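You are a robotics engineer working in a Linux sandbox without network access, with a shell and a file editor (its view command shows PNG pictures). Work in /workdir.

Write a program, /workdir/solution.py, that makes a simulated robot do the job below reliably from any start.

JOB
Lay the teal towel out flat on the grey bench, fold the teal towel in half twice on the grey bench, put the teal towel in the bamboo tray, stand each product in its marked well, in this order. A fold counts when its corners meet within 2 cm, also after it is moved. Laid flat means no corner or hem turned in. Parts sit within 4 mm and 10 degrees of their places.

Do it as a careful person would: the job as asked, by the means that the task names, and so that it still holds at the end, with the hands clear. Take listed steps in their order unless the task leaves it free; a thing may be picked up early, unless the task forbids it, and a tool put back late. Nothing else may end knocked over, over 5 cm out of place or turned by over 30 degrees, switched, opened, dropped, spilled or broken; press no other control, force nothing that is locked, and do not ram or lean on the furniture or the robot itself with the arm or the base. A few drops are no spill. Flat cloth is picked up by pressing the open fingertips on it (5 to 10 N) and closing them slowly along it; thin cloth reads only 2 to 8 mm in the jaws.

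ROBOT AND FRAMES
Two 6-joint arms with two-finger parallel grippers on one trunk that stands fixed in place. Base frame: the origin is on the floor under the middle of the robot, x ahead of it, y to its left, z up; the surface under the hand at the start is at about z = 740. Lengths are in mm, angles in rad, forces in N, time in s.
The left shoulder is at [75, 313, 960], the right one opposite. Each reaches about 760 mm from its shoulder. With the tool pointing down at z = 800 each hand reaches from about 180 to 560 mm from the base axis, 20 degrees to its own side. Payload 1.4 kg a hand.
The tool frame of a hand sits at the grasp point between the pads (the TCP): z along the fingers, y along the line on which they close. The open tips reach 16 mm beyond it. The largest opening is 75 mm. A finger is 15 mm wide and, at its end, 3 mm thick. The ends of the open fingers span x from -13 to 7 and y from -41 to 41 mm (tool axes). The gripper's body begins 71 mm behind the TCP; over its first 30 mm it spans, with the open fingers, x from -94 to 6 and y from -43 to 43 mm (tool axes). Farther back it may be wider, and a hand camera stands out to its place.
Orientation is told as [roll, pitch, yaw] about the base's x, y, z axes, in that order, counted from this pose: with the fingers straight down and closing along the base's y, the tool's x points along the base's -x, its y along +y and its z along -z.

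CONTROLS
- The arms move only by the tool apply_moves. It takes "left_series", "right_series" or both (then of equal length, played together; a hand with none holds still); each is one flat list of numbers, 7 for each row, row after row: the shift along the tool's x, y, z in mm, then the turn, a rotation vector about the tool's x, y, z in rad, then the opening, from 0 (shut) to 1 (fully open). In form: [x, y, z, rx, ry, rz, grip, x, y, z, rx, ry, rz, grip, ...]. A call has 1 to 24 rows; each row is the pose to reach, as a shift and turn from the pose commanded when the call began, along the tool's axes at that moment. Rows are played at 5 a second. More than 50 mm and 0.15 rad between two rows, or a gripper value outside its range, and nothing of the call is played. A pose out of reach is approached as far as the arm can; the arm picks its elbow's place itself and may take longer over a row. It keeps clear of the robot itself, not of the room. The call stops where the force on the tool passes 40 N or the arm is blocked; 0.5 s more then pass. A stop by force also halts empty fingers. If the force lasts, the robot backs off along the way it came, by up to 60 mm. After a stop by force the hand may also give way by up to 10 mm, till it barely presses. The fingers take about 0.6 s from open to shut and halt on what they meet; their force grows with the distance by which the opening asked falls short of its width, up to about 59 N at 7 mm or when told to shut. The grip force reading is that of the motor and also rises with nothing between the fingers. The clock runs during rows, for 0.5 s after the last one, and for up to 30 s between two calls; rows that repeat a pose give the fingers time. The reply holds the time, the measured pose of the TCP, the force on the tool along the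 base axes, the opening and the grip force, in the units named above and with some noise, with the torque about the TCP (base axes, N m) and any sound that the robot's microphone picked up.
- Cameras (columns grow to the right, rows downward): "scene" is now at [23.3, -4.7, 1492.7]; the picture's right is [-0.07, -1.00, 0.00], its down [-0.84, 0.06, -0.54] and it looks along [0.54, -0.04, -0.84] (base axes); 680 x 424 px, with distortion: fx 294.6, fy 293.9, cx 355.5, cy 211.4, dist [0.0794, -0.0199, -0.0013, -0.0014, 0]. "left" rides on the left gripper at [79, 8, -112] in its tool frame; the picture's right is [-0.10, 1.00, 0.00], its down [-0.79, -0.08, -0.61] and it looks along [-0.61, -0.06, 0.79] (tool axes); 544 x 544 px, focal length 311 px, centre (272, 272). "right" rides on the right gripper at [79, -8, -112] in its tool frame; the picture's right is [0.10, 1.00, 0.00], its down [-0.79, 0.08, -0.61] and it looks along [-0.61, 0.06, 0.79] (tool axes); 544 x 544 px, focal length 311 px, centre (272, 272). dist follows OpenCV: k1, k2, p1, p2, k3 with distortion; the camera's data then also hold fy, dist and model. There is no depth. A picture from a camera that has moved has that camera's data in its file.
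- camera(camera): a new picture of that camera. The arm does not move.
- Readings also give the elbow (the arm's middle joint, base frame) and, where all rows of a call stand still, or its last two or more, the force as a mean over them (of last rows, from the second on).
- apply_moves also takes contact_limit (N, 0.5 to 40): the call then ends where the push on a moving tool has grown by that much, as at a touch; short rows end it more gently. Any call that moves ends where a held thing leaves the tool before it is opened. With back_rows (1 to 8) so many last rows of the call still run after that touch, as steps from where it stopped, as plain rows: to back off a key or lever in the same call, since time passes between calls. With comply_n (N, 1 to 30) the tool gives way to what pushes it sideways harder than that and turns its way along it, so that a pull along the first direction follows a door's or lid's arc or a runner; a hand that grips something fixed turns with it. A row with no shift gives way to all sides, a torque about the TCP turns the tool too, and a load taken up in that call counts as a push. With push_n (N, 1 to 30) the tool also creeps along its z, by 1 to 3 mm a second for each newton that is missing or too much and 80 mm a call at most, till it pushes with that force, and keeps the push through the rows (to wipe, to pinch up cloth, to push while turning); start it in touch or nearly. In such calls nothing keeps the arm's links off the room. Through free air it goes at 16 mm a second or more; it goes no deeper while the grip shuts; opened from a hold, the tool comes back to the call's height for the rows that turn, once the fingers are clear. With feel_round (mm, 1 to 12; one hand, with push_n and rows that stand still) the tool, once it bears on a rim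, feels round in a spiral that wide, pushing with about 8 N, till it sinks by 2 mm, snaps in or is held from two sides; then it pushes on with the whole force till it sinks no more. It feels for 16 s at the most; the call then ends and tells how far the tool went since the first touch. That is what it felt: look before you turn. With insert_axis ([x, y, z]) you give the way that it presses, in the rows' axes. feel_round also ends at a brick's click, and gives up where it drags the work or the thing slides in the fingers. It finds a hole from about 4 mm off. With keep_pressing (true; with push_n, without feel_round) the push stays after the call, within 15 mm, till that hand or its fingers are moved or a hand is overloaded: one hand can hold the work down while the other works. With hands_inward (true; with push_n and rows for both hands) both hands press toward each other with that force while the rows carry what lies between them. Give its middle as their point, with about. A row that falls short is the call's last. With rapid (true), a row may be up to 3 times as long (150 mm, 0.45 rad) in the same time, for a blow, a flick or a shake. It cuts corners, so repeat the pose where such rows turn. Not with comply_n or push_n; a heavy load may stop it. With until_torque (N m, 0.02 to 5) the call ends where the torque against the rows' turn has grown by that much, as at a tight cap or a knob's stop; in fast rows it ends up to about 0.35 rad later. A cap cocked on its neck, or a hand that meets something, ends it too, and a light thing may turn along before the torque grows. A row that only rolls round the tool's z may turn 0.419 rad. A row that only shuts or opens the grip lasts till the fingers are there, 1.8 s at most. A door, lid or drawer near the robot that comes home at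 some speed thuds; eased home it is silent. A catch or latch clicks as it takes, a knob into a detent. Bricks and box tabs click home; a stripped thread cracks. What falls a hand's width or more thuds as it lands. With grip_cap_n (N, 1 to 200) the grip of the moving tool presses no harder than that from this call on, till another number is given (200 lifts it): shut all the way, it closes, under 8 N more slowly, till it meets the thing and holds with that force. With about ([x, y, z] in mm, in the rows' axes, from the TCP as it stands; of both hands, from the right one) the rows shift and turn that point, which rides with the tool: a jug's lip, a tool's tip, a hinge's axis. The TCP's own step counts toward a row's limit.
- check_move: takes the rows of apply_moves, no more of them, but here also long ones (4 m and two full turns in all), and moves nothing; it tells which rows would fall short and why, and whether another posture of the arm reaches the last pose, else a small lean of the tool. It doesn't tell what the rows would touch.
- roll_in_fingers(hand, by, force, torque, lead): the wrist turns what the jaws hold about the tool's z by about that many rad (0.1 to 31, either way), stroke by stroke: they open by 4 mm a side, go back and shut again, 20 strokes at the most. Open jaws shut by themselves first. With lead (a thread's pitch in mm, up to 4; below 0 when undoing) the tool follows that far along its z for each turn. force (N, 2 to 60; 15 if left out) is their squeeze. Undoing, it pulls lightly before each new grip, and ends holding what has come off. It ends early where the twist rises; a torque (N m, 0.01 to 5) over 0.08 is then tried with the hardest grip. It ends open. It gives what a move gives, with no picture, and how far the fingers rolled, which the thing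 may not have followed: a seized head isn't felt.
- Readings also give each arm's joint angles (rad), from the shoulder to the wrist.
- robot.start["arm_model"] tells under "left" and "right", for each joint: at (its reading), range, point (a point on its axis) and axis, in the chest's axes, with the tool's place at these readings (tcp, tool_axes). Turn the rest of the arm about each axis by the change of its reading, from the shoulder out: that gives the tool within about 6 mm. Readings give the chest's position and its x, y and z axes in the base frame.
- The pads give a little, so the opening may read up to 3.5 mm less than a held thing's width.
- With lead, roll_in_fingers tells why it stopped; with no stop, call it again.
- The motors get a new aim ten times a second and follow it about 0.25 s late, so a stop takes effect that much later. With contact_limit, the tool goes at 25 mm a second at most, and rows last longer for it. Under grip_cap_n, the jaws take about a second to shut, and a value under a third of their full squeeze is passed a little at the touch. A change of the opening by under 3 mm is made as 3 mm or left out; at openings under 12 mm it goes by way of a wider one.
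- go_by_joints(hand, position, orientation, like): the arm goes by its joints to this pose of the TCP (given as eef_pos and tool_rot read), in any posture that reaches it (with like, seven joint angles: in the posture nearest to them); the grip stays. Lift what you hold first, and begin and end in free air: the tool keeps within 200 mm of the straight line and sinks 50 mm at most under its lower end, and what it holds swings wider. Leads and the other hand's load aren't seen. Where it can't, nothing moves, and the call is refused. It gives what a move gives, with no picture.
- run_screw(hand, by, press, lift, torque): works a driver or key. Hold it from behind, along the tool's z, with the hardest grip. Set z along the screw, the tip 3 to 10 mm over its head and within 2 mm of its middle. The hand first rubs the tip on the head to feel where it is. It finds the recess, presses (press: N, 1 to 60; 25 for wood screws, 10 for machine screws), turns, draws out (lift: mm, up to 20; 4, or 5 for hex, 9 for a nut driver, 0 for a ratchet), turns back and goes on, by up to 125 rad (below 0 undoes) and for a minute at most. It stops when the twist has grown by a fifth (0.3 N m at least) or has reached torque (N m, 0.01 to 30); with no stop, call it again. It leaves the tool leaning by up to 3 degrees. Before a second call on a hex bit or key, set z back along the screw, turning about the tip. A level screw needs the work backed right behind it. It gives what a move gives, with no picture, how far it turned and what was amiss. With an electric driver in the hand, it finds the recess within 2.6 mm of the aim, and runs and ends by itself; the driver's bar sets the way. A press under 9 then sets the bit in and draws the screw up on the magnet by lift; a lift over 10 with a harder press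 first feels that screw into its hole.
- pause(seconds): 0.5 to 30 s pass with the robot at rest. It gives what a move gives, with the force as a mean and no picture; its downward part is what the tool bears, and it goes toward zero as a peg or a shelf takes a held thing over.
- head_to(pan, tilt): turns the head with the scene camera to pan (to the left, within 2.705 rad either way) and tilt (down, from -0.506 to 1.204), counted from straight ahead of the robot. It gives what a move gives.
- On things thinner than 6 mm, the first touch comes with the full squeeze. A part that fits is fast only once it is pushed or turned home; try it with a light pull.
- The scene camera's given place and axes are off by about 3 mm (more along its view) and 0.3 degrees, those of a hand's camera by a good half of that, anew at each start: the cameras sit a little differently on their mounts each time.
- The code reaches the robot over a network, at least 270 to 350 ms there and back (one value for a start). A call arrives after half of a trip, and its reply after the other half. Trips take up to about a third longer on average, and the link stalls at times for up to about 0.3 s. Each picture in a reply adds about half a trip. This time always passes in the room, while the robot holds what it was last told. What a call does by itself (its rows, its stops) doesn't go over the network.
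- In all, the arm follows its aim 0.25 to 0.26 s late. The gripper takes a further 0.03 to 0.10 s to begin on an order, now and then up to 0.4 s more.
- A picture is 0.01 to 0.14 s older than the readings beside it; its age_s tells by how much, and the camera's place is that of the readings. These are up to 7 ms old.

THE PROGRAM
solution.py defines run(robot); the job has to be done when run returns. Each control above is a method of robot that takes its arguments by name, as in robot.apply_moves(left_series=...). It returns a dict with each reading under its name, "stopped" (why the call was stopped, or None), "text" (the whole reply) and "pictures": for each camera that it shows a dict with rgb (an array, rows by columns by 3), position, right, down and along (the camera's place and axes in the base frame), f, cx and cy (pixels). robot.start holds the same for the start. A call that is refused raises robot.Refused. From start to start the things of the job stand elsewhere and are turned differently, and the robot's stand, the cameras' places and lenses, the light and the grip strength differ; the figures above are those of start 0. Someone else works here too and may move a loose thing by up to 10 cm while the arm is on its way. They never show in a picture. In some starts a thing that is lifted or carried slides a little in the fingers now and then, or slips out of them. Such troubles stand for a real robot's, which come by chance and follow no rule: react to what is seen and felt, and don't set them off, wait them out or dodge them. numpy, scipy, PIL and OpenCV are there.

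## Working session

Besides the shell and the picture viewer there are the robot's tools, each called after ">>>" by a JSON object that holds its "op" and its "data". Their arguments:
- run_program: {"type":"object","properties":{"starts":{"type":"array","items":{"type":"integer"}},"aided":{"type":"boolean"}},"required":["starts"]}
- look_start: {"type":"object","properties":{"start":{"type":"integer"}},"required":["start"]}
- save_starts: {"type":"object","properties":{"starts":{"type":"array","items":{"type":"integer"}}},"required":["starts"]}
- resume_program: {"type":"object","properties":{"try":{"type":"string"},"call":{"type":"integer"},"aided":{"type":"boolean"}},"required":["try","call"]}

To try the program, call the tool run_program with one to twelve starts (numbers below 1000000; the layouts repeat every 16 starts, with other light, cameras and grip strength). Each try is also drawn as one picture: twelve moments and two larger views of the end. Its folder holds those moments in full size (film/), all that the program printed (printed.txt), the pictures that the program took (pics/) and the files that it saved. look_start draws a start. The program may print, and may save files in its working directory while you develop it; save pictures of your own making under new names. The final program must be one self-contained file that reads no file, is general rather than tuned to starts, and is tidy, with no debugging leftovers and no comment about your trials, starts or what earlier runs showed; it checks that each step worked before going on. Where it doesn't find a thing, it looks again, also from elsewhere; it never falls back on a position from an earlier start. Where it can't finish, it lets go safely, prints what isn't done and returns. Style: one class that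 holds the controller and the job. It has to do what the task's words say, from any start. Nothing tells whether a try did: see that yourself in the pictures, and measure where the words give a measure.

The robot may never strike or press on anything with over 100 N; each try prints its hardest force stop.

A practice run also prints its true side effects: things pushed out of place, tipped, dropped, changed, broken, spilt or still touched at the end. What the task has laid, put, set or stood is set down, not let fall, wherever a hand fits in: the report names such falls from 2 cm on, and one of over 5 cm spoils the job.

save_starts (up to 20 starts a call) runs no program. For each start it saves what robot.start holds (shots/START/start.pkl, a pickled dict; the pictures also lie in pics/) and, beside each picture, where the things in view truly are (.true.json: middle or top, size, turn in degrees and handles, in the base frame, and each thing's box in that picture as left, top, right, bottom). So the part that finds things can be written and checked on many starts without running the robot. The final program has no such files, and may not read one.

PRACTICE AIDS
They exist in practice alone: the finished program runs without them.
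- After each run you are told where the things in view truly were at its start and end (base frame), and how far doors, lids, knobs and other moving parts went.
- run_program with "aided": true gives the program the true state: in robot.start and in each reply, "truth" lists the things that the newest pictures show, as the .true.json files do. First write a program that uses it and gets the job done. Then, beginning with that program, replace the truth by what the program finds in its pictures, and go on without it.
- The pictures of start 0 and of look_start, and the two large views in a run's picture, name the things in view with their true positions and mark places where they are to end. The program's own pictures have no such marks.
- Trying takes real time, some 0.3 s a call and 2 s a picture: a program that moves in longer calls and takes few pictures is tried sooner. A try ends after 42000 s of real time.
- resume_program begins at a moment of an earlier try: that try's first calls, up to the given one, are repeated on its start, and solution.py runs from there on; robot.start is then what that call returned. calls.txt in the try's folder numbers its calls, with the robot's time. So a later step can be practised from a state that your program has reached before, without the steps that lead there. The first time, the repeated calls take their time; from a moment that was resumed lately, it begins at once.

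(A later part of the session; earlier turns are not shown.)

```bash
cd /workdir && cat src/a_head.py && cat src/e_cloth.py
```

```text
"""Lay the towel flat, fold it twice, put it in the tray and stand the products in the caddy.

Lengths are in mm and angles in degrees, unless a name or comment says otherwise. A pose is a pair
(position, rotation matrix) in the base frame. The job thinks in true poses: the arms' joint offsets
are measured with the cameras first, and every command and reading is corrected for them.
"""
from contextlib import suppress
from functools import cache
from itertools import permutations, product

import cv2
import numpy as np
from scipy.ndimage import gaussian_filter1d, minimum_filter1d
from scipy.spatial.transform import Rotation

HANDS = ("left", "right")
SIDE = {"left": 1, "right": -1}
UP = np.array([0.0, 0.0, 1.0])
TOOL_DOWN = np.diag([-1.0, 1.0, -1.0])
TIP = 16.0          # the fingertips reach this far beyond the TCP
OPEN = 75.0
BENCH = 740.0
CLOTH = 745.0       # the top of one layer of towel
SAFE = 912.0        # from this height a hand and what it holds pass over the tallest product
DECK = (155, 865)   # the robot's own deck ends at this x and this z
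NEAREST = 243.0     # the least x at which the fingers can pinch
TOWEL = 315.0
TRAY_FLOOR = 745.0
CADDY_TOP = 760.0
WELL_FLOOR = 747.0
WOOD = np.array([0.80, 0.56, 0.31])  # colours are relative to the bench's grey

# Balls (x, y, z, radius) in the tool frame that cover the camera, the wrist and the gripper's body.
BALLS = np.array([[92, 0, -115, 20], [-44, 0, -166, 42], [-44, 0, -110, 42],
                  [-5, 28, -80, 18], [-5, -28, -80, 18], [-85, 28, -80, 18], [-85, -28, -80, 18]])

# By the number of layers: where a corner is pinched (along and across), the opening, the fingers' roll, how much
# that grows as they close, their least tilt, and the least gap that shows all the layers to be in the jaws.
PINCHES = {1: (19, 16, 42, 5, 0, -30, 0), 2: (17, 21, 56, 10, 20, 35, 4.2), 4: (12, 76, 60, 14, 20, 0, 5.3)}
# By the number of layers and the hand: how far short of the near corner the hand lets go, how far inwards, and how
# far the arm is to yield as it presses the flap down. The first fold is laid a little askew, as the outer layer
# loses that much on its longer way round the second.
FOLDS = {1: {"right": (32, -10, -5), "left": (46, 6, -5)}, 2: {"right": (33, 1, 4), "left": (33, -15, 8)}}
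NEAT = 18.5         # corners that look no farther apart than this meet within 2 cm
ATTEMPTS = 14
PATIENCE = 5000     # s; after this time a towel that is folded less neatly goes into the tray as it is

SPINS = range(-180, 180, 20)  # the grasps that are considered for a product
TILTS = (0, 10, 20, 30, 35, 40, 45, 50, 55, 60)
ANY_TILTS = range(-130, 131, 10)
TIGHT = -10         # the least clearance of a grasp that is tried
NUDGES = ((0, 0), (-1.2, 0), (1.5, 0), (0, 0), (-3, 0), (3, 0), (0, 1.5), (0, -1.5))  # ahead and aside, try by try
GRIP = 30           # N
# The hand camera's views of things near the left arm and far from it: distance, yaw, tilt and roll.
NEAR_VIEWS = [(260, 70, 20, 0), (260, 0, 20, 0), (260, -70, 20, 0)]
FAR_VIEWS = [(280, -60, 20, 30), (340, 0, 35, 0), (280, 60, 20, -30)]

# Each product's radius and height, the radius of its cap and the cap's colour.
SHAPES = {
    "cleanser": (16, 88, 11.2, (1.15, 1.10, 1.05)),
    "toner": (14, 80, 9.8, (1.15, 0.60, 0.80)),
    "serum": (12, 66, 8.4, (1.00, 0.48, 0.16)),
    "mask": (21, 42, 20.7, (0.42, 0.90, 0.58)),
    "cream": (18, 40, 17.7, (0.60, 0.38, 0.80)),
    "eye gel": (9.5, 56, 6.6, (0.33, 0.53, 0.85)),
}

# Each product's well in the caddy's frame (x, y, radius) and the colour of the well's label.
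WELLS = {
    "cleanser": (-64, 38.3, 17.2, (1.12, 1.06, 1.00)),
    "toner": (0, 38.3, 15.2, (0.95, 0.42, 0.52)),
    "serum": (64, 38.3, 13.2, (0.95, 0.40, 0.12)),
    "mask": (-64, -23.9, 22.2, (0.35, 0.75, 0.45)),
    "cream": (0, -23.9, 19.2, (0.60, 0.37, 0.72)),
    "eye gel": (64, -23.9, 10.7, (0.30, 0.45, 0.75)),
}


# ------------------------------------------------------------------ geometry

def heading(angle):
    return np.array([np.cos(np.radians(angle)), np.sin(np.radians(angle)), 0.0])


def bearing(v):
    return np.degrees(np.arctan2(v[1], v[0]))


def unit(v):
    return v / np.maximum(np.linalg.norm(v, axis=-1, keepdims=True), 1e-9)


def at_height(p, z):
    return np.array([p[0], p[1], z], float)


def turn(vector):
    return Rotation.from_rotvec(vector).as_matrix()


def rotvec(R):
    return Rotation.from_matrix(R).as_rotvec()


def halfway(R, S):
    return turn(rotvec(S @ R.T) / 2) @ R


def swing(a, b):
    """The least rotation that takes the direction a to b."""
    return turn(unit(np.cross(a, b)) * np.arccos(np.clip(unit(a) @ unit(b), -1, 1)))


def wrapped(angle):
    return (angle + 180) % 360 - 180


def squared(angle):
    """The angle from the nearest of the base's axes."""
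    return (angle + 45) % 90 - 45


def overall(clearances):
    """The least clearance along the last axis; where several are tight, their shortfalls add up."""
    return np.maximum(clearances.min(-1), 4) - (4 - clearances).clip(0).sum(-1)


def facing(yaw=0.0, tilt=0.0, roll=0.0):
    """A tool orientation. With a positive tilt the fingers point towards yaw, away from the camera."""
    return Rotation.from_euler("ZYX", [yaw, -tilt, roll], degrees=True).as_matrix() @ TOOL_DOWN


def leaning(R, towards, angle):
    """R with the fingers swung by angle towards a bearing."""
    return turn(np.radians(angle) * heading(towards - 90)) @ R


def by_tips(p, R):
    """The pose that puts the middle of the fingertips at p."""
    return np.asarray(p, float) - TIP * R[:, 2], R


def in_base(tool, held):
    """A product's pose in the base frame, from the tool's pose and its own in the tool's frame."""
    p, R = tool
    return np.r_[p + R @ held[:3], R @ held[3:]]


def in_tool(tool, pose):
    p, R = tool
    return np.r_[(pose[:3] - p) @ R, pose[3:] @ R]


def arm_base(hand):
    return np.array([60.0, 300.0 * SIDE[hand], 960.0])


def arm_joints(hand, p, R):
    """A point on each joint's axis, the axes, the share of each of the arm's ten errors (six offsets and
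    four gains) in each joint's angle, and the angle that is left to the nearest joint limit."""
    base = arm_base(hand)
    wrist = p - 166.5 * R[:, 2] - 44.3 * R[:, 0]
    out = heading(bearing(wrist - base))
    across = np.cross(UP, out)
    pitch = np.arctan2(R[:, 2] @ out, R[2, 2]) % (2 * np.pi)
    link = out * np.sin(pitch) + UP * np.cos(pitch)
    shoulder, knuckle = base + 20 * out, wrist - 73.8 * link
    span = knuckle - shoulder
    bend = np.arccos(np.clip((span @ span - 264 ** 2 - 252.2 ** 2) / (2 * 264 * 252.2), -1, 1))
    lift = np.arctan2(span @ out, span[2]) - np.arctan2(252.2 * np.sin(bend), 264 + 252.2 * np.cos(bend))
    elbow = shoulder + 264 * (out * np.sin(lift) + UP * np.cos(lift))
    normal = np.cross(across, link)
    roll = np.arctan2(R[:, 0] @ np.cross(R[:, 2], normal), R[:, 0] @ normal)
    spare = min(1.536 - abs(pitch - lift - bend - 0.24), 2.06 - abs(roll), 2.8 - bend,
                (510 - np.linalg.norm(span)) / 150)
    gains = np.eye(6, 4) * [np.arctan2(out[1], out[0]), lift - 0.6, bend - 1.5, pitch - lift - bend - 0.8]
    return (np.array([base, shoulder, elbow, knuckle, wrist, wrist]),
            np.array([UP, across, across, across, -normal, R[:, 2]]), np.c_[np.eye(6), gains], np.degrees(spare))


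def wrist_balls(hand, p, R):
    """Balls (x, y, z, radius) that cover the hand, the wrist with its motors, and the forearm."""
    pivots, axes, _, _ = arm_joints(hand, p, R)
    forearm = [[*(pivots[3] + share * (pivots[2] - pivots[3])), 40] for share in (0.3, 0.55, 0.8)]
    motors = [[*(pivots[4] + 72 * axes[4]), 40], [*pivots[3], 45]]
    return np.r_[np.c_[BALLS[:, :3] @ R.T + p, BALLS[:, 3]], motors, forearm]


def hand_balls(opening):
    """Balls (x, y, z, radius) in the tool frame that cover the hand closely; the fingers' ends come first."""
    fingers = [(x, side * (opening / 2 + y), z, 2) for z, thick, back in
               ((15, 2, -7), (0, 6, -22), (-16, 11, -40), (-32, 17, -59), (-50, 25, -80), (-70, 25, -80))
               for side in (-1, 1) for x in (5, back / 2, back) for y in (1, thick)]
    body = [(x, y, z, 12) for x in (-6, -44, -82) for y in (-31, -10, 10, 31) for z in (-83, -105)]
    return np.r_[fingers, body, [(x, 0, -108, 12) for x in (15, 35, 55)], BALLS[:3]]


def project(view, points):
    """Pixels of points; points behind the camera land far outside the picture."""
    x, y, z = np.moveaxis((np.asarray(points, float) - view["eye"]) @ view["axes"], -1, 0)
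    x, y = (np.where(z > 10, v / np.maximum(z, 10), 9).clip(-2, 2) for v in (x, y))
    k1, k2, p1, p2 = view["dist"][:4]
    r = x * x + y * y
    s = 1 + k1 * r + k2 * r * np.minimum(r, 2.5)
    return np.stack([x * s + 2 * p1 * x * y + p2 * (r + 2 * x * x),
                     y * s + 2 * p2 * x * y + p1 * (r + 2 * y * y)], -1) * view["focal"] + view["centre"]


def locate(view, pixels, z):
    """The points at height z that show at these pixels."""
    aim = (np.asarray(pixels, float) - view["centre"]) / view["focal"]
    ray = aim.copy()
    for _ in range(8):
        points = view["eye"] + 100 * np.concatenate([ray, np.ones_like(ray[..., :1])], -1) @ view["axes"].T
        ray += aim - (project(view, points) - view["centre"]) / view["focal"]
    rays = points - view["eye"]
    return view["eye"] + rays * ((z - view["eye"][2]) / np.minimum(rays[..., 2], -1e-6))[..., None]


def sample(image, pixels, outside=0):
    """Image values at an array of pixels with two leading dimensions."""
    return cv2.remap(image, pixels.astype("f4"), None, cv2.INTER_LINEAR, borderValue=(outside,) * 3)


def relative(pose, points):
    """Points of the base frame in a thing's own frame."""
    return placed((0, 0, -pose[2]), points - at_height(pose, 0))


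def ground(x0, x1, y0, y1, z, step):
    """A level grid of points: its columns run along x and its rows along y."""
    x, y = np.meshgrid(np.arange(x0, x1, step), np.arange(y0, y1, step))
    return np.dstack([x, y, np.full(x.shape, z)]).astype(float)


def corner_axes(quad, index):
    """Square axes that point out of a quadrangle at a corner, along the side that leads there and the next one."""
    diagonal = bearing(unit(quad[index] - quad[[index - 1, index - 3]]).sum(0))
    return np.array([heading(diagonal + 45), heading(diagonal - 45), UP])


def placed(pose, points):
    """Points of a thing's own frame in the base frame; its pose is (x, y, yaw)."""
    return np.asarray(points, float) @ turn(np.radians(pose[2]) * UP).T + at_height(pose, 0)


# ------------------------------------------------------------------ edge models
# An edge model is a list of (candidates, normal, contrast, coarse). Of the candidate points the one that lies
# outermost in a picture makes the edge; contrast weighs the colour step that is met going along the normal.

def box_edges(half, profile, contrast, spacing, margin, coarse=True, centre=(0, 0), sides=(0, 90, 180, 270)):
    edges = []
    for angle in sides:
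        normal, along = heading(angle), heading(angle + 90)
        reach, length = abs(normal[:2] @ half), abs(along[:2] @ half) - margin
        for t in np.linspace(-length, length, max(3, int(2 * length / spacing))):
            points = [at_height(centre, z) + (reach + out) * normal + t * along for out, z in profile]
            edges.append(((points * 3)[:3], normal, contrast, coarse))
    return edges


def caddy_edges():
    edges = box_edges((100, 65), [(0, BENCH), (0, CADDY_TOP)], (-0.6, 0, 1), 8, 6)
    for x, y, radius, colour in WELLS.values():
        for normal in map(heading, range(0, 360, 12)):
            edges.append(([(x, y, CADDY_TOP) + radius * normal] * 3, normal, (1, 0.7, 0.3), False))
        edges += box_edges((25.2, 5.8), [(0, CADDY_TOP)], unit(WOOD - colour), 6, 3, False, (x, label_row(y)))
    return edges


def label_row(well_y):
    return 13.8 if well_y > 0 else -54.9


def product_model(name):
    """A product as seen from the side, with x across, y towards the camera and z along its axis from its middle:
    points on its edges, the edges' directions, the end face that each needs in view, and points in its cap."""
    radius, height, cap, _ = SHAPES[name]
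    top = height / 2
    edges = [((side * (radius if z < top - 21 else cap), 0, z), UP, 0)
             for side in (-1, 1) for z in np.r_[np.linspace(5 - top, top - 24, 5), top - 13, top - 5]]
    for angle in range(15, 360, 30):
        edges.append((cap * heading(angle) + top * UP, heading(angle + 90), angle > 180))
    for angle in range(30, 360, 60):
        edges.append(((radius - 0.7) * heading(angle) - top * UP, heading(angle + 90), -(angle > 180)))
    inside = [(x * cap, y * cap, top + z) for x, y, z in ((0, 0.3, -2), (-0.6, 0, -4), (0.6, 0, -4), (0, 1, -8))]
    return *(np.array(column, float) for column in zip(*edges)), np.array(inside)


def product_outline(name, pose, eye):
    """Points on a product's exact outline as seen from the eye, the outline's normals there, and each point's
    part: 0 for the sides, 1 for the foot and 2 for the cap's end."""
    radius, height, cap, _ = SHAPES[name]
    axis = unit(pose[3:])
    across = unit(np.cross(eye - pose[:3], axis))
    towards = np.cross(axis, across)
    z = np.r_[3:height - 24:2, height - 11:height - 1:2][:, None]
    r = np.where(z < height - 24, radius, cap)
    sine = (r / ((eye - pose[:3]) @ towards)).clip(0, 1)
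    normals = [sine * towards + side * np.sqrt(1 - sine ** 2) * across for side in (-1, 1)]
    points = [pose[:3] + (z - height / 2) * axis + r * normal for normal in normals]
    angles = np.radians(np.arange(4, 360, 8))[:, None]
    out = np.cos(angles) * across + np.sin(angles) * towards
    for end, r, rounding in ((-axis, radius, 2.0), (axis, cap, 0.8)):
        rim = pose[:3] + (height / 2 - rounding) * end + (r - rounding) * out
        outermost = ((eye - rim) * out).sum(1) * ((eye - rim) @ end) < 0
        normal = unit(np.cross(np.cross(axis, out), eye - rim))
        normal *= np.sign((normal * (out + end)).sum(1, keepdims=True))
        points.append((rim + rounding * normal)[outermost])
        normals.append(normal[outermost])
    return np.concatenate(points), np.concatenate(normals), np.repeat([0, 0, 1, 2], list(map(len, points)))


def underside(name, poses):
    """The height of a product's lowest point."""
    x, y, z = unit(poses[..., 3:]).T
    return poses[..., 2] - SHAPES[name][1] / 2 * abs(z) - SHAPES[name][0] * np.hypot(x, y)


def righted(pose):
    """A product's pose, made upright if it nearly is."""
    return np.r_[pose[:3], UP] if pose[5] > 0.99 else pose


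def chroma(rgb):
    log = np.log(np.asarray(rgb, "f4") + 0.06)
    return log - log.mean(-1, keepdims=True)


EDGES = {name: [np.array(column) for column in zip(*edges)] for name, edges in {
    "bench": box_edges((425, 596), [(0, BENCH)], (-0.3, -0.3, -0.3), 12, 15),
    "tray": box_edges((120, 120), [(0, BENCH), (0, BENCH + 20), (-2, BENCH + 22)], (-0.6, 0, 1), 8, 16),
< truncated lines 333-612 >
...along[0] < 0
        ends = dict(zip(HANDS, (right, left) if far else (left, right)))
        ways = [self.hem_grip(hand, end, along, unit(left + right - 2 * end), far) for hand, end in ends.items()]
        if not all(ways):
            return False
        grips, twists, shifts = (dict(zip(HANDS, column)) for column in zip(*ways))
        if self.take_edge(grips, 1, shifts) is None:
            self.let_go()
            return False
        self.robot.p('DRAPE', bearing(along), twists, [np.linalg.norm(s) for s in shifts.values()], far)
        if not self.hang_out(twists, TOWEL - 46 - sum(map(np.linalg.norm, shifts.values())), far):
            self.give_up()
        return True

    def smooth(self, quad):
        """Draw the two near corners towards the robot and apart, with the shut fingers pressing on them."""
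        cramped = not self.free_spot(np.array([530, self.lane + 140, CLOTH]))  # then the towel has to come nearer
        spots = {hand: (corner + 28 * unit(quad.mean(0) - corner) + (16 * cramped, 0, 0), SMOOTHING[hand])
                 for hand, corner in (("right", quad[0]), ("left", quad[3]))}
        if self.travel({hand: by_tips(p + 50 * UP, R) for hand, (p, R) in spots.items()}, opening=0):
            self.press(spots, 0, 12)
            self.move({hand: [by_tips((232, self.lane + 141 * SIDE[hand], CLOTH - 13), SMOOTHING[hand])]
                       for hand in HANDS}, step=10)
            self.rise(HANDS, 60)

    def towel_middle(self, view):
        """The point deepest inside the towel's outline where it can be pinched."""
        outline = self.towel_outline(view)[0]
        spots = ((outline[::40] + outline[::40, None]) / 2).reshape(-1, 3)
        return max(spots, key=lambda spot: cv2.pointPolygonTest(outline[:, :2].astype("f4"), tuple(spot[:2]), True)
                   - 99 * (not self.free_spot(spot)))

    def lies_flat(self, view):
        """Whether the towel lies open in the lane, with whole sides and sharp corners."""
        quad, sides, area = self.towel_quad(view)
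        sharp = [point for point, _, merit in self.towel_corners(view) if merit > 8]
        return (area > 0.955 and sides.min() > 296
                and all(any(np.linalg.norm(point - end) < 15 for point in sharp) for end in quad)
                and (abs(quad[[0, 3], :2] - [(220, self.lane - 157), (220, self.lane + 157)]) < 35).all())

    def lay_flat(self):
        """Get the towel to lie flat in the lane. Gives its corners."""
        touches = lifts = misses = 0
        for _ in range(60):
            view = self.overlook()
            if any(self.snagged(view, hand) for hand in HANDS):
                raise Unfinished("the towel is caught on a finger")
            quad, sides, area = self.towel_quad(view)
            self.robot.p('FLAT', round(area, 3), sides.round(), quad[[0, 3], :2].round().tolist())
            if self.lies_flat(view) and (touches or quad[:, 0].max() < 530):
                return quad
            if touches < (area > 0.8) + 1 * (area > 0.96):
                touches += 1
                self.smooth(quad)
                continue
            touches = 0
            if lifts < 10 * (area - 0.4) and any(self.redrape(*hem) for hem in self.free_hems(view)):
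                lifts += 1
            else:
                corners = self.pinchable(view)
                corners.sort(key=lambda corner: abs(wrapped(corner[1] - 10)) / (12 + 9 * self.trails) - corner[2])
                corners = corners[:3] + [(self.towel_middle(view), 30, 0)]
                misses = 0 if self.spread(corners[misses % len(corners)]) else misses + 1
                lifts = 0
        raise Unfinished("the towel won't lie flat")

    def peel(self, along, across):
        """Raise the crease of a stack. The right hand leans back as it goes, so that the layers don't slide."""
        tips, R = self.tips("right"), facing(bearing(across))
        self.carry([{"right": (tips + ahead * along + lift * UP, leaning(R, bearing(along), lean))}
                    for ahead, lift, lean in ((3, 8, 25), (8, 22, -12))], step=12)

    def take_edge(self, grips, layers, shifts=None):
        """Pinch and raise corners that lie in so many layers; a grip is (corner, along, across), two directions into
        the cloth, and the fingers close along the first. With shifts of the places to pinch, the towel needn't lie
        flat. Gives each hand's way across and its tilt, or None."""
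        back, across_by, opening, roll, more_roll, least_tilt, least_gap = PINCHES[layers]
        holding = {}

        def sweep(hand, p, R):
            along = grips[hand][1]
            tips = p + TIP * R[:, 2] + opening / 2 * along
            return along, next((angle for angle in range(more_roll, 0, -2)
                                if self.room(hand, *by_tips(tips, leaning(R, bearing(along), angle))) > 1), 0)

        def spot(hand, height):
            corner, along, across = grips[hand]
            point = at_height(corner + back * along + across_by * across, BENCH + 4.5 * layers)
            point += shifts[hand] if shifts else 0
            point[0] = max(point[0], NEAREST)
            turns = [leaning(facing(bearing(across), tilt), bearing(along), roll)
                     for tilt in sorted(range(least_tilt, 41, 5), key=abs)]
            return point + height * UP, max(turns, key=lambda R: min(self.room(hand, *by_tips(point, R)), 3))

        poses = self.station({hand: spot(hand, 60) for hand in grips})
        if shifts and self.apart(poses) < 25 or not self.travel(poses, opening=OPEN):
            return None
        for _ in range(3):
            empty = [hand for hand in grips if hand not in holding]
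            for hand in empty:
                corner, along, across = grips[hand]
                view = self.look(hand)
                seen = None if shifts else self.towel_end(view, corner, -along, across, 4.5 * layers)
                if seen is None and layers == 1:
                    seen = next((p for p, *_ in self.towel_corners(view) if np.linalg.norm(p - corner) < 25),
                                corner if shifts else None)
                if seen is None:
                    return None
                grips[hand] = seen, along, across
            poses = self.station({hand: spot(hand, 0) for hand in grips})
            poses = {hand: poses[hand] for hand in empty}
            self.pinch({hand: (p + TIP * R[:, 2], R) for hand, (p, R) in poses.items()}, opening,
                       18 if roll > 12 else 14, {hand: sweep(hand, *pose) for hand, pose in poses.items()})
            taken = {hand: ((self.tips(hand) - grips[hand][0]) @ grips[hand][2],
                            np.degrees(np.arcsin(poses[hand][1][:, 2] @ grips[hand][2]))) for hand in empty}
            if layers == 4:
                self.peel(*grips["right"][1:])
            else:
                self.rise(empty, 28)
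            holding.update({hand: taken[hand] for hand in empty if self.holds(hand) and self.gap(hand) > least_gap})
            if len(holding) == len(grips):
                return holding
            empty = [hand for hand in empty if hand not in holding]
            for hand in filter(self.holds, empty):  # too few layers: lay them back
                self.move({hand: [(poses[hand][0] + 4 * UP, poses[hand][1])]}, step=10)
                self.set_opening([hand], opening)
                self.rise([hand], 28)
            self.shift(empty, 30 * UP, opening=OPEN)
            if layers == 1:  # both fingers are to bear on the cloth
                back, across_by, roll = back + 3, across_by + 3, max(roll - 4, 0)
            else:
                back, opening, roll = back + 2, min(OPEN, opening + 6), roll + 3
        return None

    def fold(self, quad, layers):
        """Fold the far edge onto the near one."""
        along = unit(quad[0] + quad[3] - quad[1] - quad[2])
        across = {hand: SIDE[hand] * np.cross(UP, along) for hand in HANDS}
        holding = self.take_edge({"right": (quad[1], along, across["right"]),
                                  "left": (quad[2], along, across["left"])}, layers)
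        if holding is None:
            return self.let_go()
        if layers == 2: self.robot.p('FOLDGAP')
        x, y, _ = quad[[0, 3]].mean(0)  # the rising hands draw the towel off the robot and to the middle of the lane
        drawn = np.array([max(0, 280 - x), np.clip(self.lane + 8 - y, -18, 18) * (layers == 1), 0])
        ends = {"right": quad[0] + drawn, "left": quad[3] + drawn}
        span = np.linalg.norm(self.tips("left") - self.tips("right"))

        def station(before, height, trail):
            tips = {hand: at_height(ends[hand] - (short + before) * along + (holding[hand][0] + inwards) * across[hand],
                                    BENCH + 7 * layers + height) for hand, (short, inwards, _) in FOLDS[layers].items()}
            strain = max(0, np.linalg.norm(tips["left"] - tips["right"]) - span - 4)
            return {hand: (tips[hand] + strain / 2 * across[hand],
                           leaning(facing(bearing(across[hand]), holding[hand][1]), bearing(-along), trail))
                    for hand in HANDS}

        # The way down is steep, so that the flap doesn't drag the towel along, and ends with the hem lying flat.
        for way in ([(200, 80, 0), (178, 152, 0), (135, 122, 0), (95, 94, 0), (60, 70, 0)], [(25, 40, 20)],
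                    [(11, 22, 35), (0, 9 if layers == 1 else 4, 40)]):
            if not self.drape([station(*place) for place in way], step=12):
                self.carry([station(25, 40, 20), station(0, 12, 30)], step=12)
                break
            seen = {hand: self.towel_end(self.look(hand), ends[hand], along, across[hand], 4.5 * layers)
                    for hand in HANDS}
            moved = {hand: corner - ends[hand] for hand, corner in seen.items() if corner is not None}
            for hand in HANDS:
                ends[hand] = ends[hand] + moved.get(hand, sum(moved.values()))
                if hand in moved: self.robot.p('W', hand, ends[hand], None, (self.tips(hand) - ends[hand]).round(), np.round(holding[hand]))
        lack = {hand: FOLDS[layers][hand][2] - (self.pose(hand)[0] - self.aim(hand)[0])[2] for hand in HANDS}
        if max(lack.values()) > 2:
            self.move({hand: [self.aim(hand, -np.clip(1.2 * lack[hand], 0, 10) * UP)] for hand in HANDS}, step=4)
        # A double hem is let go with the lower finger still. A single one would flip back, so the upper one stays.
        way, retreat = ((-1, -1, 1.25), (26, 30, 25)) if layers == 1 else (1, (4, 18, 18))
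        aside = {hand: self.aim(hand)[1][:, 1] * np.sign(self.aim(hand)[1][2, 1]) * way for hand in HANDS}
        self.play({hand: [(*self.aim(hand, (gap - 5) / 2 * aside[hand]), gap) for gap in (12, 20, 28, 36, 44, 44)]
                   for hand in HANDS})
        self.carry([station(-ahead, *rest) for ahead, *rest in zip(retreat, (28, 43, 90), (33, 25, 10))], step=10)

    def slide(self, middle, goal, angle, via=None):
        """Press the open fingers on the middle of the folded towel, turn it by an angle and slide it to a goal; it
        may do the first of the turn at another point. The hand goes a little farther, as the arm and the cloth give."""
        stops = [middle, goal] if via is None else [middle, via, via, goal]
        stops[-1] = goal + unit(goal - stops[-2]) * min(12, np.linalg.norm(goal - stops[-2]))
        angle += np.clip(angle / 2, -13, 13)
        R = facing(35 - angle / 2)
        if self.travel(self.station({"right": (middle + 45 * UP, R)}), opening=OPEN):
            self.press({"right": (middle, R)}, OPEN, 9)
            z = self.aim("right")[0][2] - TIP
            self.carry([{"right": (at_height(stop, z), turn(np.radians(share * angle) * UP) @ R)}
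                        for stop, share in zip(stops[1:], (1,) if via is None else (0, 0.55, 1))], step=12)
            self.rise(["right"], 60)

    def stroke_stack(self, quad):
        """Hold the stack down where its creases meet and stroke its top layer out towards the loose corners."""
        out, side = unit(quad[3] - quad[2]), unit(quad[3] - quad[0])
        middle = at_height(quad.mean(0), BENCH + 20)
        way = [at_height(middle + ahead * out + aside * side, BENCH + z)
               for ahead, aside, z in ((0, 36, 30), (5, 38, 13), (76, 56, 13), (100, 62, 30))]
        R = leaning(facing(-30), bearing(-2 * out - side), 25)
        pin, pin_R = middle - 44 * (out + side), leaning(facing(45), bearing(out + side), 20)
        if self.travel(self.station({"right": (pin + 40 * UP, pin_R), "left": (way[0] + 30 * UP, R)}), opening=24):
            self.press({"right": (pin, self.eased("right", pin, pin_R)[1])}, 24, 22)
            self.carry([{"left": (p, R)} for p in way], step=8)
            self.rise(HANDS, 50)

    def tray_frame(self):
        """The tray's pose, with its y axis towards the lane."""
        x, y, yaw = self.things["tray"]
        return x, y, squared(yaw)

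    def put_in_tray(self, quad):
        """Take the stack by the middle of its second crease, which faces the tray, and draw it over the rim."""
        along, across = unit(quad[3] - quad[0]), unit(quad[1] - quad[0])
        holding = self.take_edge({"right": (quad[0], along, across)}, 4)
        if holding:
            tray = self.tray_frame()
            x, yaw = holding["right"][0] - TOWEL / 4, tray[2]
            way = [(at_height(self.tips("right"), 790), leaning(facing(bearing(across)), bearing(along), -12))]
            way += [(placed(tray, (x, y, z)), leaning(facing(yaw), yaw + 90, lean))
                    for y, z, lean in ((110, 820, -12), (-27, 805, -12), (-36, 778, -12), (-31, 770, 20))]
            self.drape([{"right": spot} for spot in way], step=12)
        self.let_go(["right"], 60)

    def sweep_tray(self, quad, to):
        """Dip the open fingers into the tray behind the stack's crease, and move them to a y of the tray's frame.
        They feel for its floor and keep just above it: on it they would drag the tray, higher they roll the crease."""
        tray = self.tray_frame()
        crease, R = relative(tray, quad[:2]), facing(tray[2] - 90)
        x, y = crease[:, 0].mean(), max(crease[:, 1].min() - 12, -95)
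        if not self.travel(self.station({"right": (placed(tray, (x, y - 12, 785)), R)}), opening=OPEN):
            return
        self.shift(["right"], placed(tray, (x, y, TRAY_FLOOR - 6)) - self.tips("right"), step=6)
        z = np.clip(self.tips("right")[2], TRAY_FLOOR - 3, TRAY_FLOOR + 3) + 5
        self.shift(["right"], (z + 2.5 + TIP - self.aim("right")[0][2]) * UP)
        for stop in np.linspace(y, to, 6)[1:]:
            self.shift(["right"], (placed(tray, (x, stop, z)) - self.tips("right")) * (1, 1, 0.7), step=6)
        back = np.sign(y - to) * 12 * heading(tray[2] + 90)
        self.move({"right": [self.aim("right", back + lift * UP) for lift in (5, 60)]}, step=8)
```

```bash
cd /workdir && sed -n 325,340p src/a_head.py && sed -n 1,280p src/e_cloth.py
```

```text
def chroma(rgb):
    log = np.log(np.asarray(rgb, "f4") + 0.06)
    return log - log.mean(-1, keepdims=True)


EDGES = {name: [np.array(column) for column in zip(*edges)] for name, edges in {
    "bench": box_edges((425, 596), [(0, BENCH)], (-0.3, -0.3, -0.3), 12, 15),
    "tray": box_edges((120, 120), [(0, BENCH), (0, BENCH + 20), (-2, BENCH + 22)], (-0.6, 0, 1), 8, 16),
    "caddy": caddy_edges(),
}.items()}
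FURNITURE = list(EDGES)
SMOOTHING = {hand: leaning(leaning(facing(-60 * side), -90 * side, 10), 0, -8) for hand, side in SIDE.items()}

    # -------------------------------------------------------------- handling the towel

    def wooden(self, view):
        """Points on the wooden things near the robot: the tray, and the board that the goods stand on."""
        grid = ground(200, 565, -500, 450, BENCH + 8, 2)
        red, _, blue = np.moveaxis(sample(view["rgb"], project(view, grid)), -1, 0)
        return grid[cv2.morphologyEx((red > 1.5 * blue + 0.1).astype("u1"), cv2.MORPH_OPEN, np.ones((3, 3))) > 0]

    def find_lane(self, view):
        """The middle of the free strip of bench between the tray and the goods, if possible clear of the caddy."""
        right = placed(self.things["tray"], [(x, y, 0) for x in (-120, 120) for y in (-120, 120)])[:, 1].max()
        left, far_left = (min((y for x, y, _ in self.wooden(view) if y > right + 100 and x < reach), default=450)
                          for reach in (510, 565))
        margin = min(175, (left - right) / 2)
        lane = np.clip(-60, right + margin, left - margin)
        return np.clip(far_left - 175, right + margin - 12, lane)

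    def free_spot(self, point):
        """Whether the fingers can pinch at a point and keep clear of the tray's rim, the caddy and the goods."""
        tray, caddy = (abs(relative(self.things[name], point)[:2]) for name in ("tray", "caddy"))
        return abs(tray.max() - 120) > 32 and (caddy - (100, 65)).max() > 32 and point[1] < self.lane + 165

    def pinch_pose(self, hand, point, yaw):
        """The tool's orientation for a pinch at a point, as upright as there is room for; None if there is none."""
        def room(tilt):
            poses = [by_tips(point + lift * UP, facing(yaw, tilt)) for lift in (-10, 70)]
            return min(min(self.room(hand, *pose), self.apart({hand: pose}) / 2) for pose in poses)

        best = max(range(-30, 41, 10), key=lambda tilt: min(room(tilt), 10) - abs(tilt) / 10)
        return facing(yaw, best) if room(best) > 2 else None

    def press(self, spots, opening, depth=14):
        """Set the fingertips down on the cloth, each hand at its (point, rotation), and press with some 8 N. Near its
        base an arm is stiffer, so it goes less deep there, and it eases off where it still presses too hard."""
        self.move({hand: [by_tips(p + 14 * UP, R)] for hand, (p, R) in spots.items()}, opening=opening)
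        soft = {hand: np.clip(np.hypot(*(p - arm_base(hand))[:2]) / 330, 0.75, 1) for hand, (p, _) in spots.items()}
        self.move({hand: [by_tips(p + at_height(p - self.tips(hand), -depth * soft[hand]), R)]
                   for hand, (p, R) in spots.items()}, step=8)
        spare = {hand: (self.pose(hand)[0] - self.aim(hand)[0])[2] * (1 - 8 / force)
                 for hand in spots if (force := self.reading[hand + "_contact_force"][2]) > 13}
        if spare:
            self.move({hand: [self.aim(hand, by * UP)] for hand, by in spare.items()})

    def pinch(self, spots, opening, depth=14, sweeps=None):
        """Press the open fingers on the cloth and close them slowly along it. With a sweep (direction, roll) the
        leading finger stays where it is, and the hand rolls on so that the other one keeps down on the bench."""
        self.press(spots, opening, depth)
        pressed = {hand: self.aim(hand) for hand in spots}

        def row(hand, index, gap):
            p, R = pressed[hand]
            direction, roll = sweeps[hand] if sweeps else (np.zeros(3), 0)
            closed = (opening - max(gap, 6)) / 2
            share = min(1, (opening / max(gap, 6) - 1) / (opening / 20 - 1))
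            tips = p + TIP * R[:, 2] + closed * direction - 0.6 * (index % 2) * UP
            return *by_tips(tips, leaning(R, bearing(direction), share * roll)), gap

        for _ in range(4):
            if self.play({hand: [row(hand, i, gap) for i, gap in enumerate(
                    [*np.linspace(self.opening[hand], min(13, self.opening[hand]), 13)[1:], 0, 0])] for hand in spots}):
                break
            self.opening.update({hand: self.gap(hand) * (self.gap(hand) > 13) for hand in spots})
            self.move({hand: [row(hand, 0, self.gap(hand))[:2]] for hand in spots}, step=8)

    def holds(self, hand):
        return self.opening[hand] == 0 and self.gap(hand) > 1.3

    def set_opening(self, hands, opening):
        self.play({hand: [(*self.aim(hand), opening)] for hand in hands})

    def rise(self, hands, by=50):
        """Lift the hands, also where a first call ends because the fingers turn out to be empty."""
        tops = [{hand: (self.tips(hand) + by * UP, self.aim(hand)[1]) for hand in hands}]
        return self.carry(tops, step=25, rest=0) or self.carry(tops, step=25, rest=0)

    def drape(self, stations, **options):
        """Carry the cloth through stations. Tells whether the hands got there and still hold it."""
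        return self.carry(stations, **options) and all(self.holds(hand) for hand in stations[0])

    def let_go(self, hands=HANDS, opening=45):
        self.set_opening(hands, opening)
        self.rise(hands, 60)
        self.park(hands)

    def snagged(self, view, hand):
        """Whether the towel hangs from a parked hand."""
        below = self.tips(hand) + ground(-50, 51, -50, 51, -50, 10)
        red, green, blue = np.moveaxis(sample(view["rgb"], project(view, below)), -1, 0)
        return ((green > 1.3 * red + 0.03) & (blue > 0.75 * green) & (blue < 1.2 * green)).mean() > 0.15

    def take_corner(self, hand, corner, grips):
        """Pinch a corner, seen as (point, inward bearing, merit), and lift it a little. Gives the twist of the grip
        that held, or None."""
        point, inward, merit = corner
        for inset, aside, twist, opening in grips:
            def spot():
                place = point + inset * heading(inward) - aside * SIDE[hand] * heading(inward + 90)
                return place, self.pinch_pose(hand, place, inward + twist * SIDE[hand])

            place, R = spot()
            if R is None:
                continue
            if self.pose(hand)[0][2] < 830:
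                self.move({hand: [by_tips(place + 75 * UP, R)]}, opening=OPEN)
            elif not self.travel({hand: by_tips(place + 75 * UP, R)}, opening=OPEN):
                return None
            near = [c for c in self.towel_corners(self.look(hand), point[2])
                    if np.linalg.norm(c[0] - point) < 25 and abs(wrapped(c[1] - inward)) < 30]
            if near:
                point, inward, _ = near[0]
            elif merit > 10:
                return None
            place, better = spot()
            self.pinch({hand: (place, R if better is None else better)}, opening)
            self.rise([hand], 45)
            if self.holds(hand):
                return twist
        return None

    def trail(self):
        """Draw the towel out over the lane by the right hand, so that it fans out from there. Except for the first
        time it hangs from the hand before, each time turned and let down differently. Tells if it is still held."""
        lane = self.lane * heading(90)
        way = [(lane + (300, -110, 845), facing(38)), (lane + (305, -169, 795), facing(60, 25))]
        if self.trails:
            down = [(480, -25, 940, 25), (420, -130, 835, 10)]
            if self.trails % 3 == 0:
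                down = [(400, 45, 940, 20), (305, -30, 835, 5)]
            way = [(at_height(self.tips("right"), 940), self.aim("right")[1])]
            R = facing(self.trails * 53 % 130 - 35)
            for *place, lean in [(450, 10, 1040, 40), (505, 65, 1130, 50), (500, 60, 1050, 42), *down,
                                 (300, -150, 775, 0)]:
                way.append((lane + place, leaning(R, bearing(lane + place - arm_base("right")), lean)))
        self.trails += 1
        return self.drape([{"right": spot} for spot in way], step=30)

    def next_corner(self, corners, least):
        """Of these corners the one that looks most like the other end of a hem that leads to the right hand, if it
        scores enough."""
        def score(corner):
            hem = (self.tips("right") - corner[0])[:2]
            return (corner[2] - 0.8 * abs(abs(wrapped(corner[1] - bearing(hem))) - 39)
                    - 0.4 * max(0, abs(np.linalg.norm(hem) - 235) - 15))

        return max((corner for corner in corners if score(corner) > least), key=score, default=None)

    def pinchable(self, view):
        """The towel's corners that lie clear of other things."""
        return [corner for corner in self.towel_corners(view) if self.free_spot(corner[0] + 26 * heading(corner[1]))]

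    def spread(self, first, stacked=False):
        """Take the towel by this corner, trail it till the next corner lies free, and hang it out by the two. Tells
        whether the towel was taken up at all."""
        flip = 180 * (abs(wrapped(first[1] - 35)) > 100)
        grips = [(17, 0, flip, 36), (24, 0, flip, 42), (33, 0, flip, 50), (40, 0, flip, 62)]
        twists = {"right": flip if stacked and self.take_top("right", first, flip)
                  else self.take_corner("right", first, grips[int(flip > 0 or not self.trails):])}
        self.robot.held(first)
        for tries in range(6 * self.holds("right")):
            if not self.trail():
                break
            corners = self.pinchable(self.look("scene"))
            second = self.next_corner(corners, -6 - 3 * tries)
            self.robot.hung(second)
            if second:
                flip = 180 * (abs(wrapped(second[1] + 35)) > 100)
                grips = [(30, 12, 45, 44), (30, 12, 45, 48), (33, 0, 0, 54)] if not flip else [(26, 0, 180, 44)] * 2
                twists["left"] = self.take_corner("left", second, grips)
                self.robot.held(second)
                span = np.clip(np.linalg.norm(self.tips("left") - self.tips("right")) - 6, 210, 290)
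                if twists["left"] is not None and self.hang_out(twists, span):
                    return True
                if not self.holds("right"):
                    break
                self.let_go(["left"])
            elif any(merit > 22 for _, _, merit in corners) and (tries > 2 or first[2] < 10 or self.gap("right") > 6):
                break
        self.give_up()
        return twists["right"] is not None

    def give_up(self):
        """Lay what the hands hold of the towel down in the lane. The left hand alone keeps it clear of the goods."""
        way = [{hand: np.array([300, self.lane + 115 * SIDE[hand], 752]) for hand in HANDS if self.holds(hand)}]
        if list(way[0]) == ["left"]:
            self.let_go(["right"])
            x, _, z = self.tips("left")
            way = [{"left": np.array([min(x, 480), self.lane, z])}, {"left": np.array([300, self.lane, 752])}]
        self.lay_down([{hand: (tips, self.aim(hand)[1]) for hand, tips in spots.items()} for spots in way])

    def take_top(self, hand, corner, twist):
        """Pinch only the top layer at a corner of the folded towel. Tells whether the hand holds it."""
        opening = 38 if corner[0][2] > BENCH + 18 else 41
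        for _ in range(5):
            self.take_corner(hand, corner, [(42, 0, twist, opening)])
            self.robot.top(hand, opening)
            gap = self.gap(hand) * self.holds(hand)
            if 2.5 < gap < 5.8:
                return True
            if gap:
                self.shift([hand], -36 * UP, step=12)
                self.set_opening([hand], opening + 6)
                self.rise([hand], 36)
            opening += 5 if gap < 4 else -7
        return False

    def unfold(self, quad, layers):
        """Open a towel that isn't folded well: take the two corners that lie uppermost, and hang it out by them."""
        ahead = bearing(quad[1] + quad[2] - quad[0] - quad[3])
        if layers == 2:
            held = self.take_top("right", (at_height(quad[0], BENCH + 10), ahead + 45, 0), 45)
        else:
            aside = at_height(quad[:2].mean(0), BENCH + 75), leaning(facing(ahead), 90, 28)
            held = (self.take_top("right", (at_height(quad[3], BENCH + 20), ahead - 45, 0), -45)
                    and self.drape([{"right": aside}], step=20))
        if not (held and self.take_top("left", (at_height(quad[3], BENCH + 5 + 2.5 * layers), ahead - 45, 0), 45)
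                and self.hang_out(dict.fromkeys(HANDS, 45), 245)):
            self.give_up()

    def hang_out(self, twists, span, far=False):
        """Lift the towel by the two corners that the hands hold till it hangs free, and lay it down with them near
        the robot or far from it. The way down starts at a shallow slope, so that the lower hem trails and isn't
        tucked under. Tells whether the grips held."""
        way = [(325, 865, 10), (470, 1045, 35), (590, 1050, 55), (520, 1000, 45), (300, 775, 10), (268, 749, -5)]
        if far:
            way = [(450, 850, 0), (330, 1045, 0), (212, 1050, -10), (285, 1000, -5), (505, 775, 0), (525, 751, 0)]
        turns = {hand: leaning(facing((0.45 * wrapped(2 * twists[hand]) - 51) * side), -90 * side, 14 * (not far))
                 for hand, side in SIDE.items()}
        stations = [{hand: (np.array([x, self.lane + 5 + span / 2 * SIDE[hand], z]), leaning(turns[hand], 0, lean))
                     for hand in HANDS} for x, z, lean in way]
        middle = sum(self.tips(hand) + stations[0][hand][0] for hand in HANDS) / 4
        half = unit(unit(self.tips("left") - self.tips("right")) + heading(90)) * span / 2
        turning = {hand: (middle + side * half, halfway(self.aim(hand)[1], turns[hand])) for hand, side in SIDE.items()}
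        self.carry([turning, *stations[:3]], step=30, rest=5)
        if not all(map(self.holds, HANDS)):
            return False
        self.lay_down(stations[3:])
        self.hung_far = far
        return True

    def lay_down(self, stations):
        """Lay the hanging towel down along stations, also if one hand has lost it, and let go."""
        if stations[0] and not self.carry(stations, step=20):
            self.carry(stations[len(stations) > 1:], step=20)
        self.let_go()

    def free_hems(self, view):
        """The hems that lie free and across the lane, each as its right and its left end as seen from outside. The
        surest come first, and those that lie opposite the one by which the towel last hung."""
        outline, hems = self.towel_outline(view)[0], []
        for right, left in permutations(self.towel_corners(view), 2):
            hem = left[0] - right[0]
            askew = abs(wrapped(bearing(hem) - np.array([right[1], left[1]]) - (45, 135))).max()
            bulge = np.cross(unit(hem), outline - right[0])[:, 2].max()
            flaws = 0.5 * askew + 0.4 * max(0, abs(np.linalg.norm(hem) - 305) - 15) + 0.5 * max(0, bulge - 10)
            doubt, (ahead, across, _) = flaws - min(right[2], left[2]), unit(hem)
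            if doubt < 15 and abs(ahead) < 0.55:
                doubt += 0.4 * max(0, TOWEL - np.linalg.norm(hem)) + 6 * abs(ahead)
                hems.append((doubt + across * (-5 if self.hung_far else 5), right[0], left[0]))
        return [ends for _, *ends in sorted(hems, key=lambda hem: hem[0])]

    def hem_grip(self, hand, end, along, inwards, far):
        """How a hand can take the end of a hem: a grip, its twist, and how far along the hem there is room for it."""
        turned = not far and abs(wrapped(bearing(inwards) - bearing(end - arm_base(hand)))) > 85
        grip, twist = ((end, inwards, along), 45) if turned else ((end, along, inwards), -45)
        for by in range(0, 71, 10):
            point = np.maximum(end + 22 * along + (by + 22) * inwards, (NEAREST, -np.inf, 0))
            poses = (self.eased(hand, point, facing(bearing(grip[2]), tilt)) for tilt in (0, -25))
            if self.free_spot(point) and any(self.room(hand, *pose) > 2 for pose in poses):
                return grip, twist, by * inwards
        return None

    def redrape(self, right, left):
        """Take a hem by its two ends, and hang the towel out by it. Tells whether the hem could be taken."""
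        along = np.cross(unit(left - right), UP)
        far = along[0] < 0
        ends = dict(zip(HANDS, (right, left) if far else (left, right)))
        ways = [self.hem_grip(hand, end, along, unit(left + right - 2 * end), far) for hand, end in ends.items()]
        if not all(ways):
            return False
        grips, twists, shifts = (dict(zip(HANDS, column)) for column in zip(*ways))
```

```bash
cd /workdir && ls runs | tail -14; cat runs/108_285/out.txt | cut -c1-220 | head -150
```

```text
107_start271
107_start283
108_start284
108_start285
108_start286
108_start287
108_start288
108_start289
108_start290
108_start291
108_start293
108_start297
108_start299
108_start315cat: runs/108_285/out.txt: No such file or directory
```

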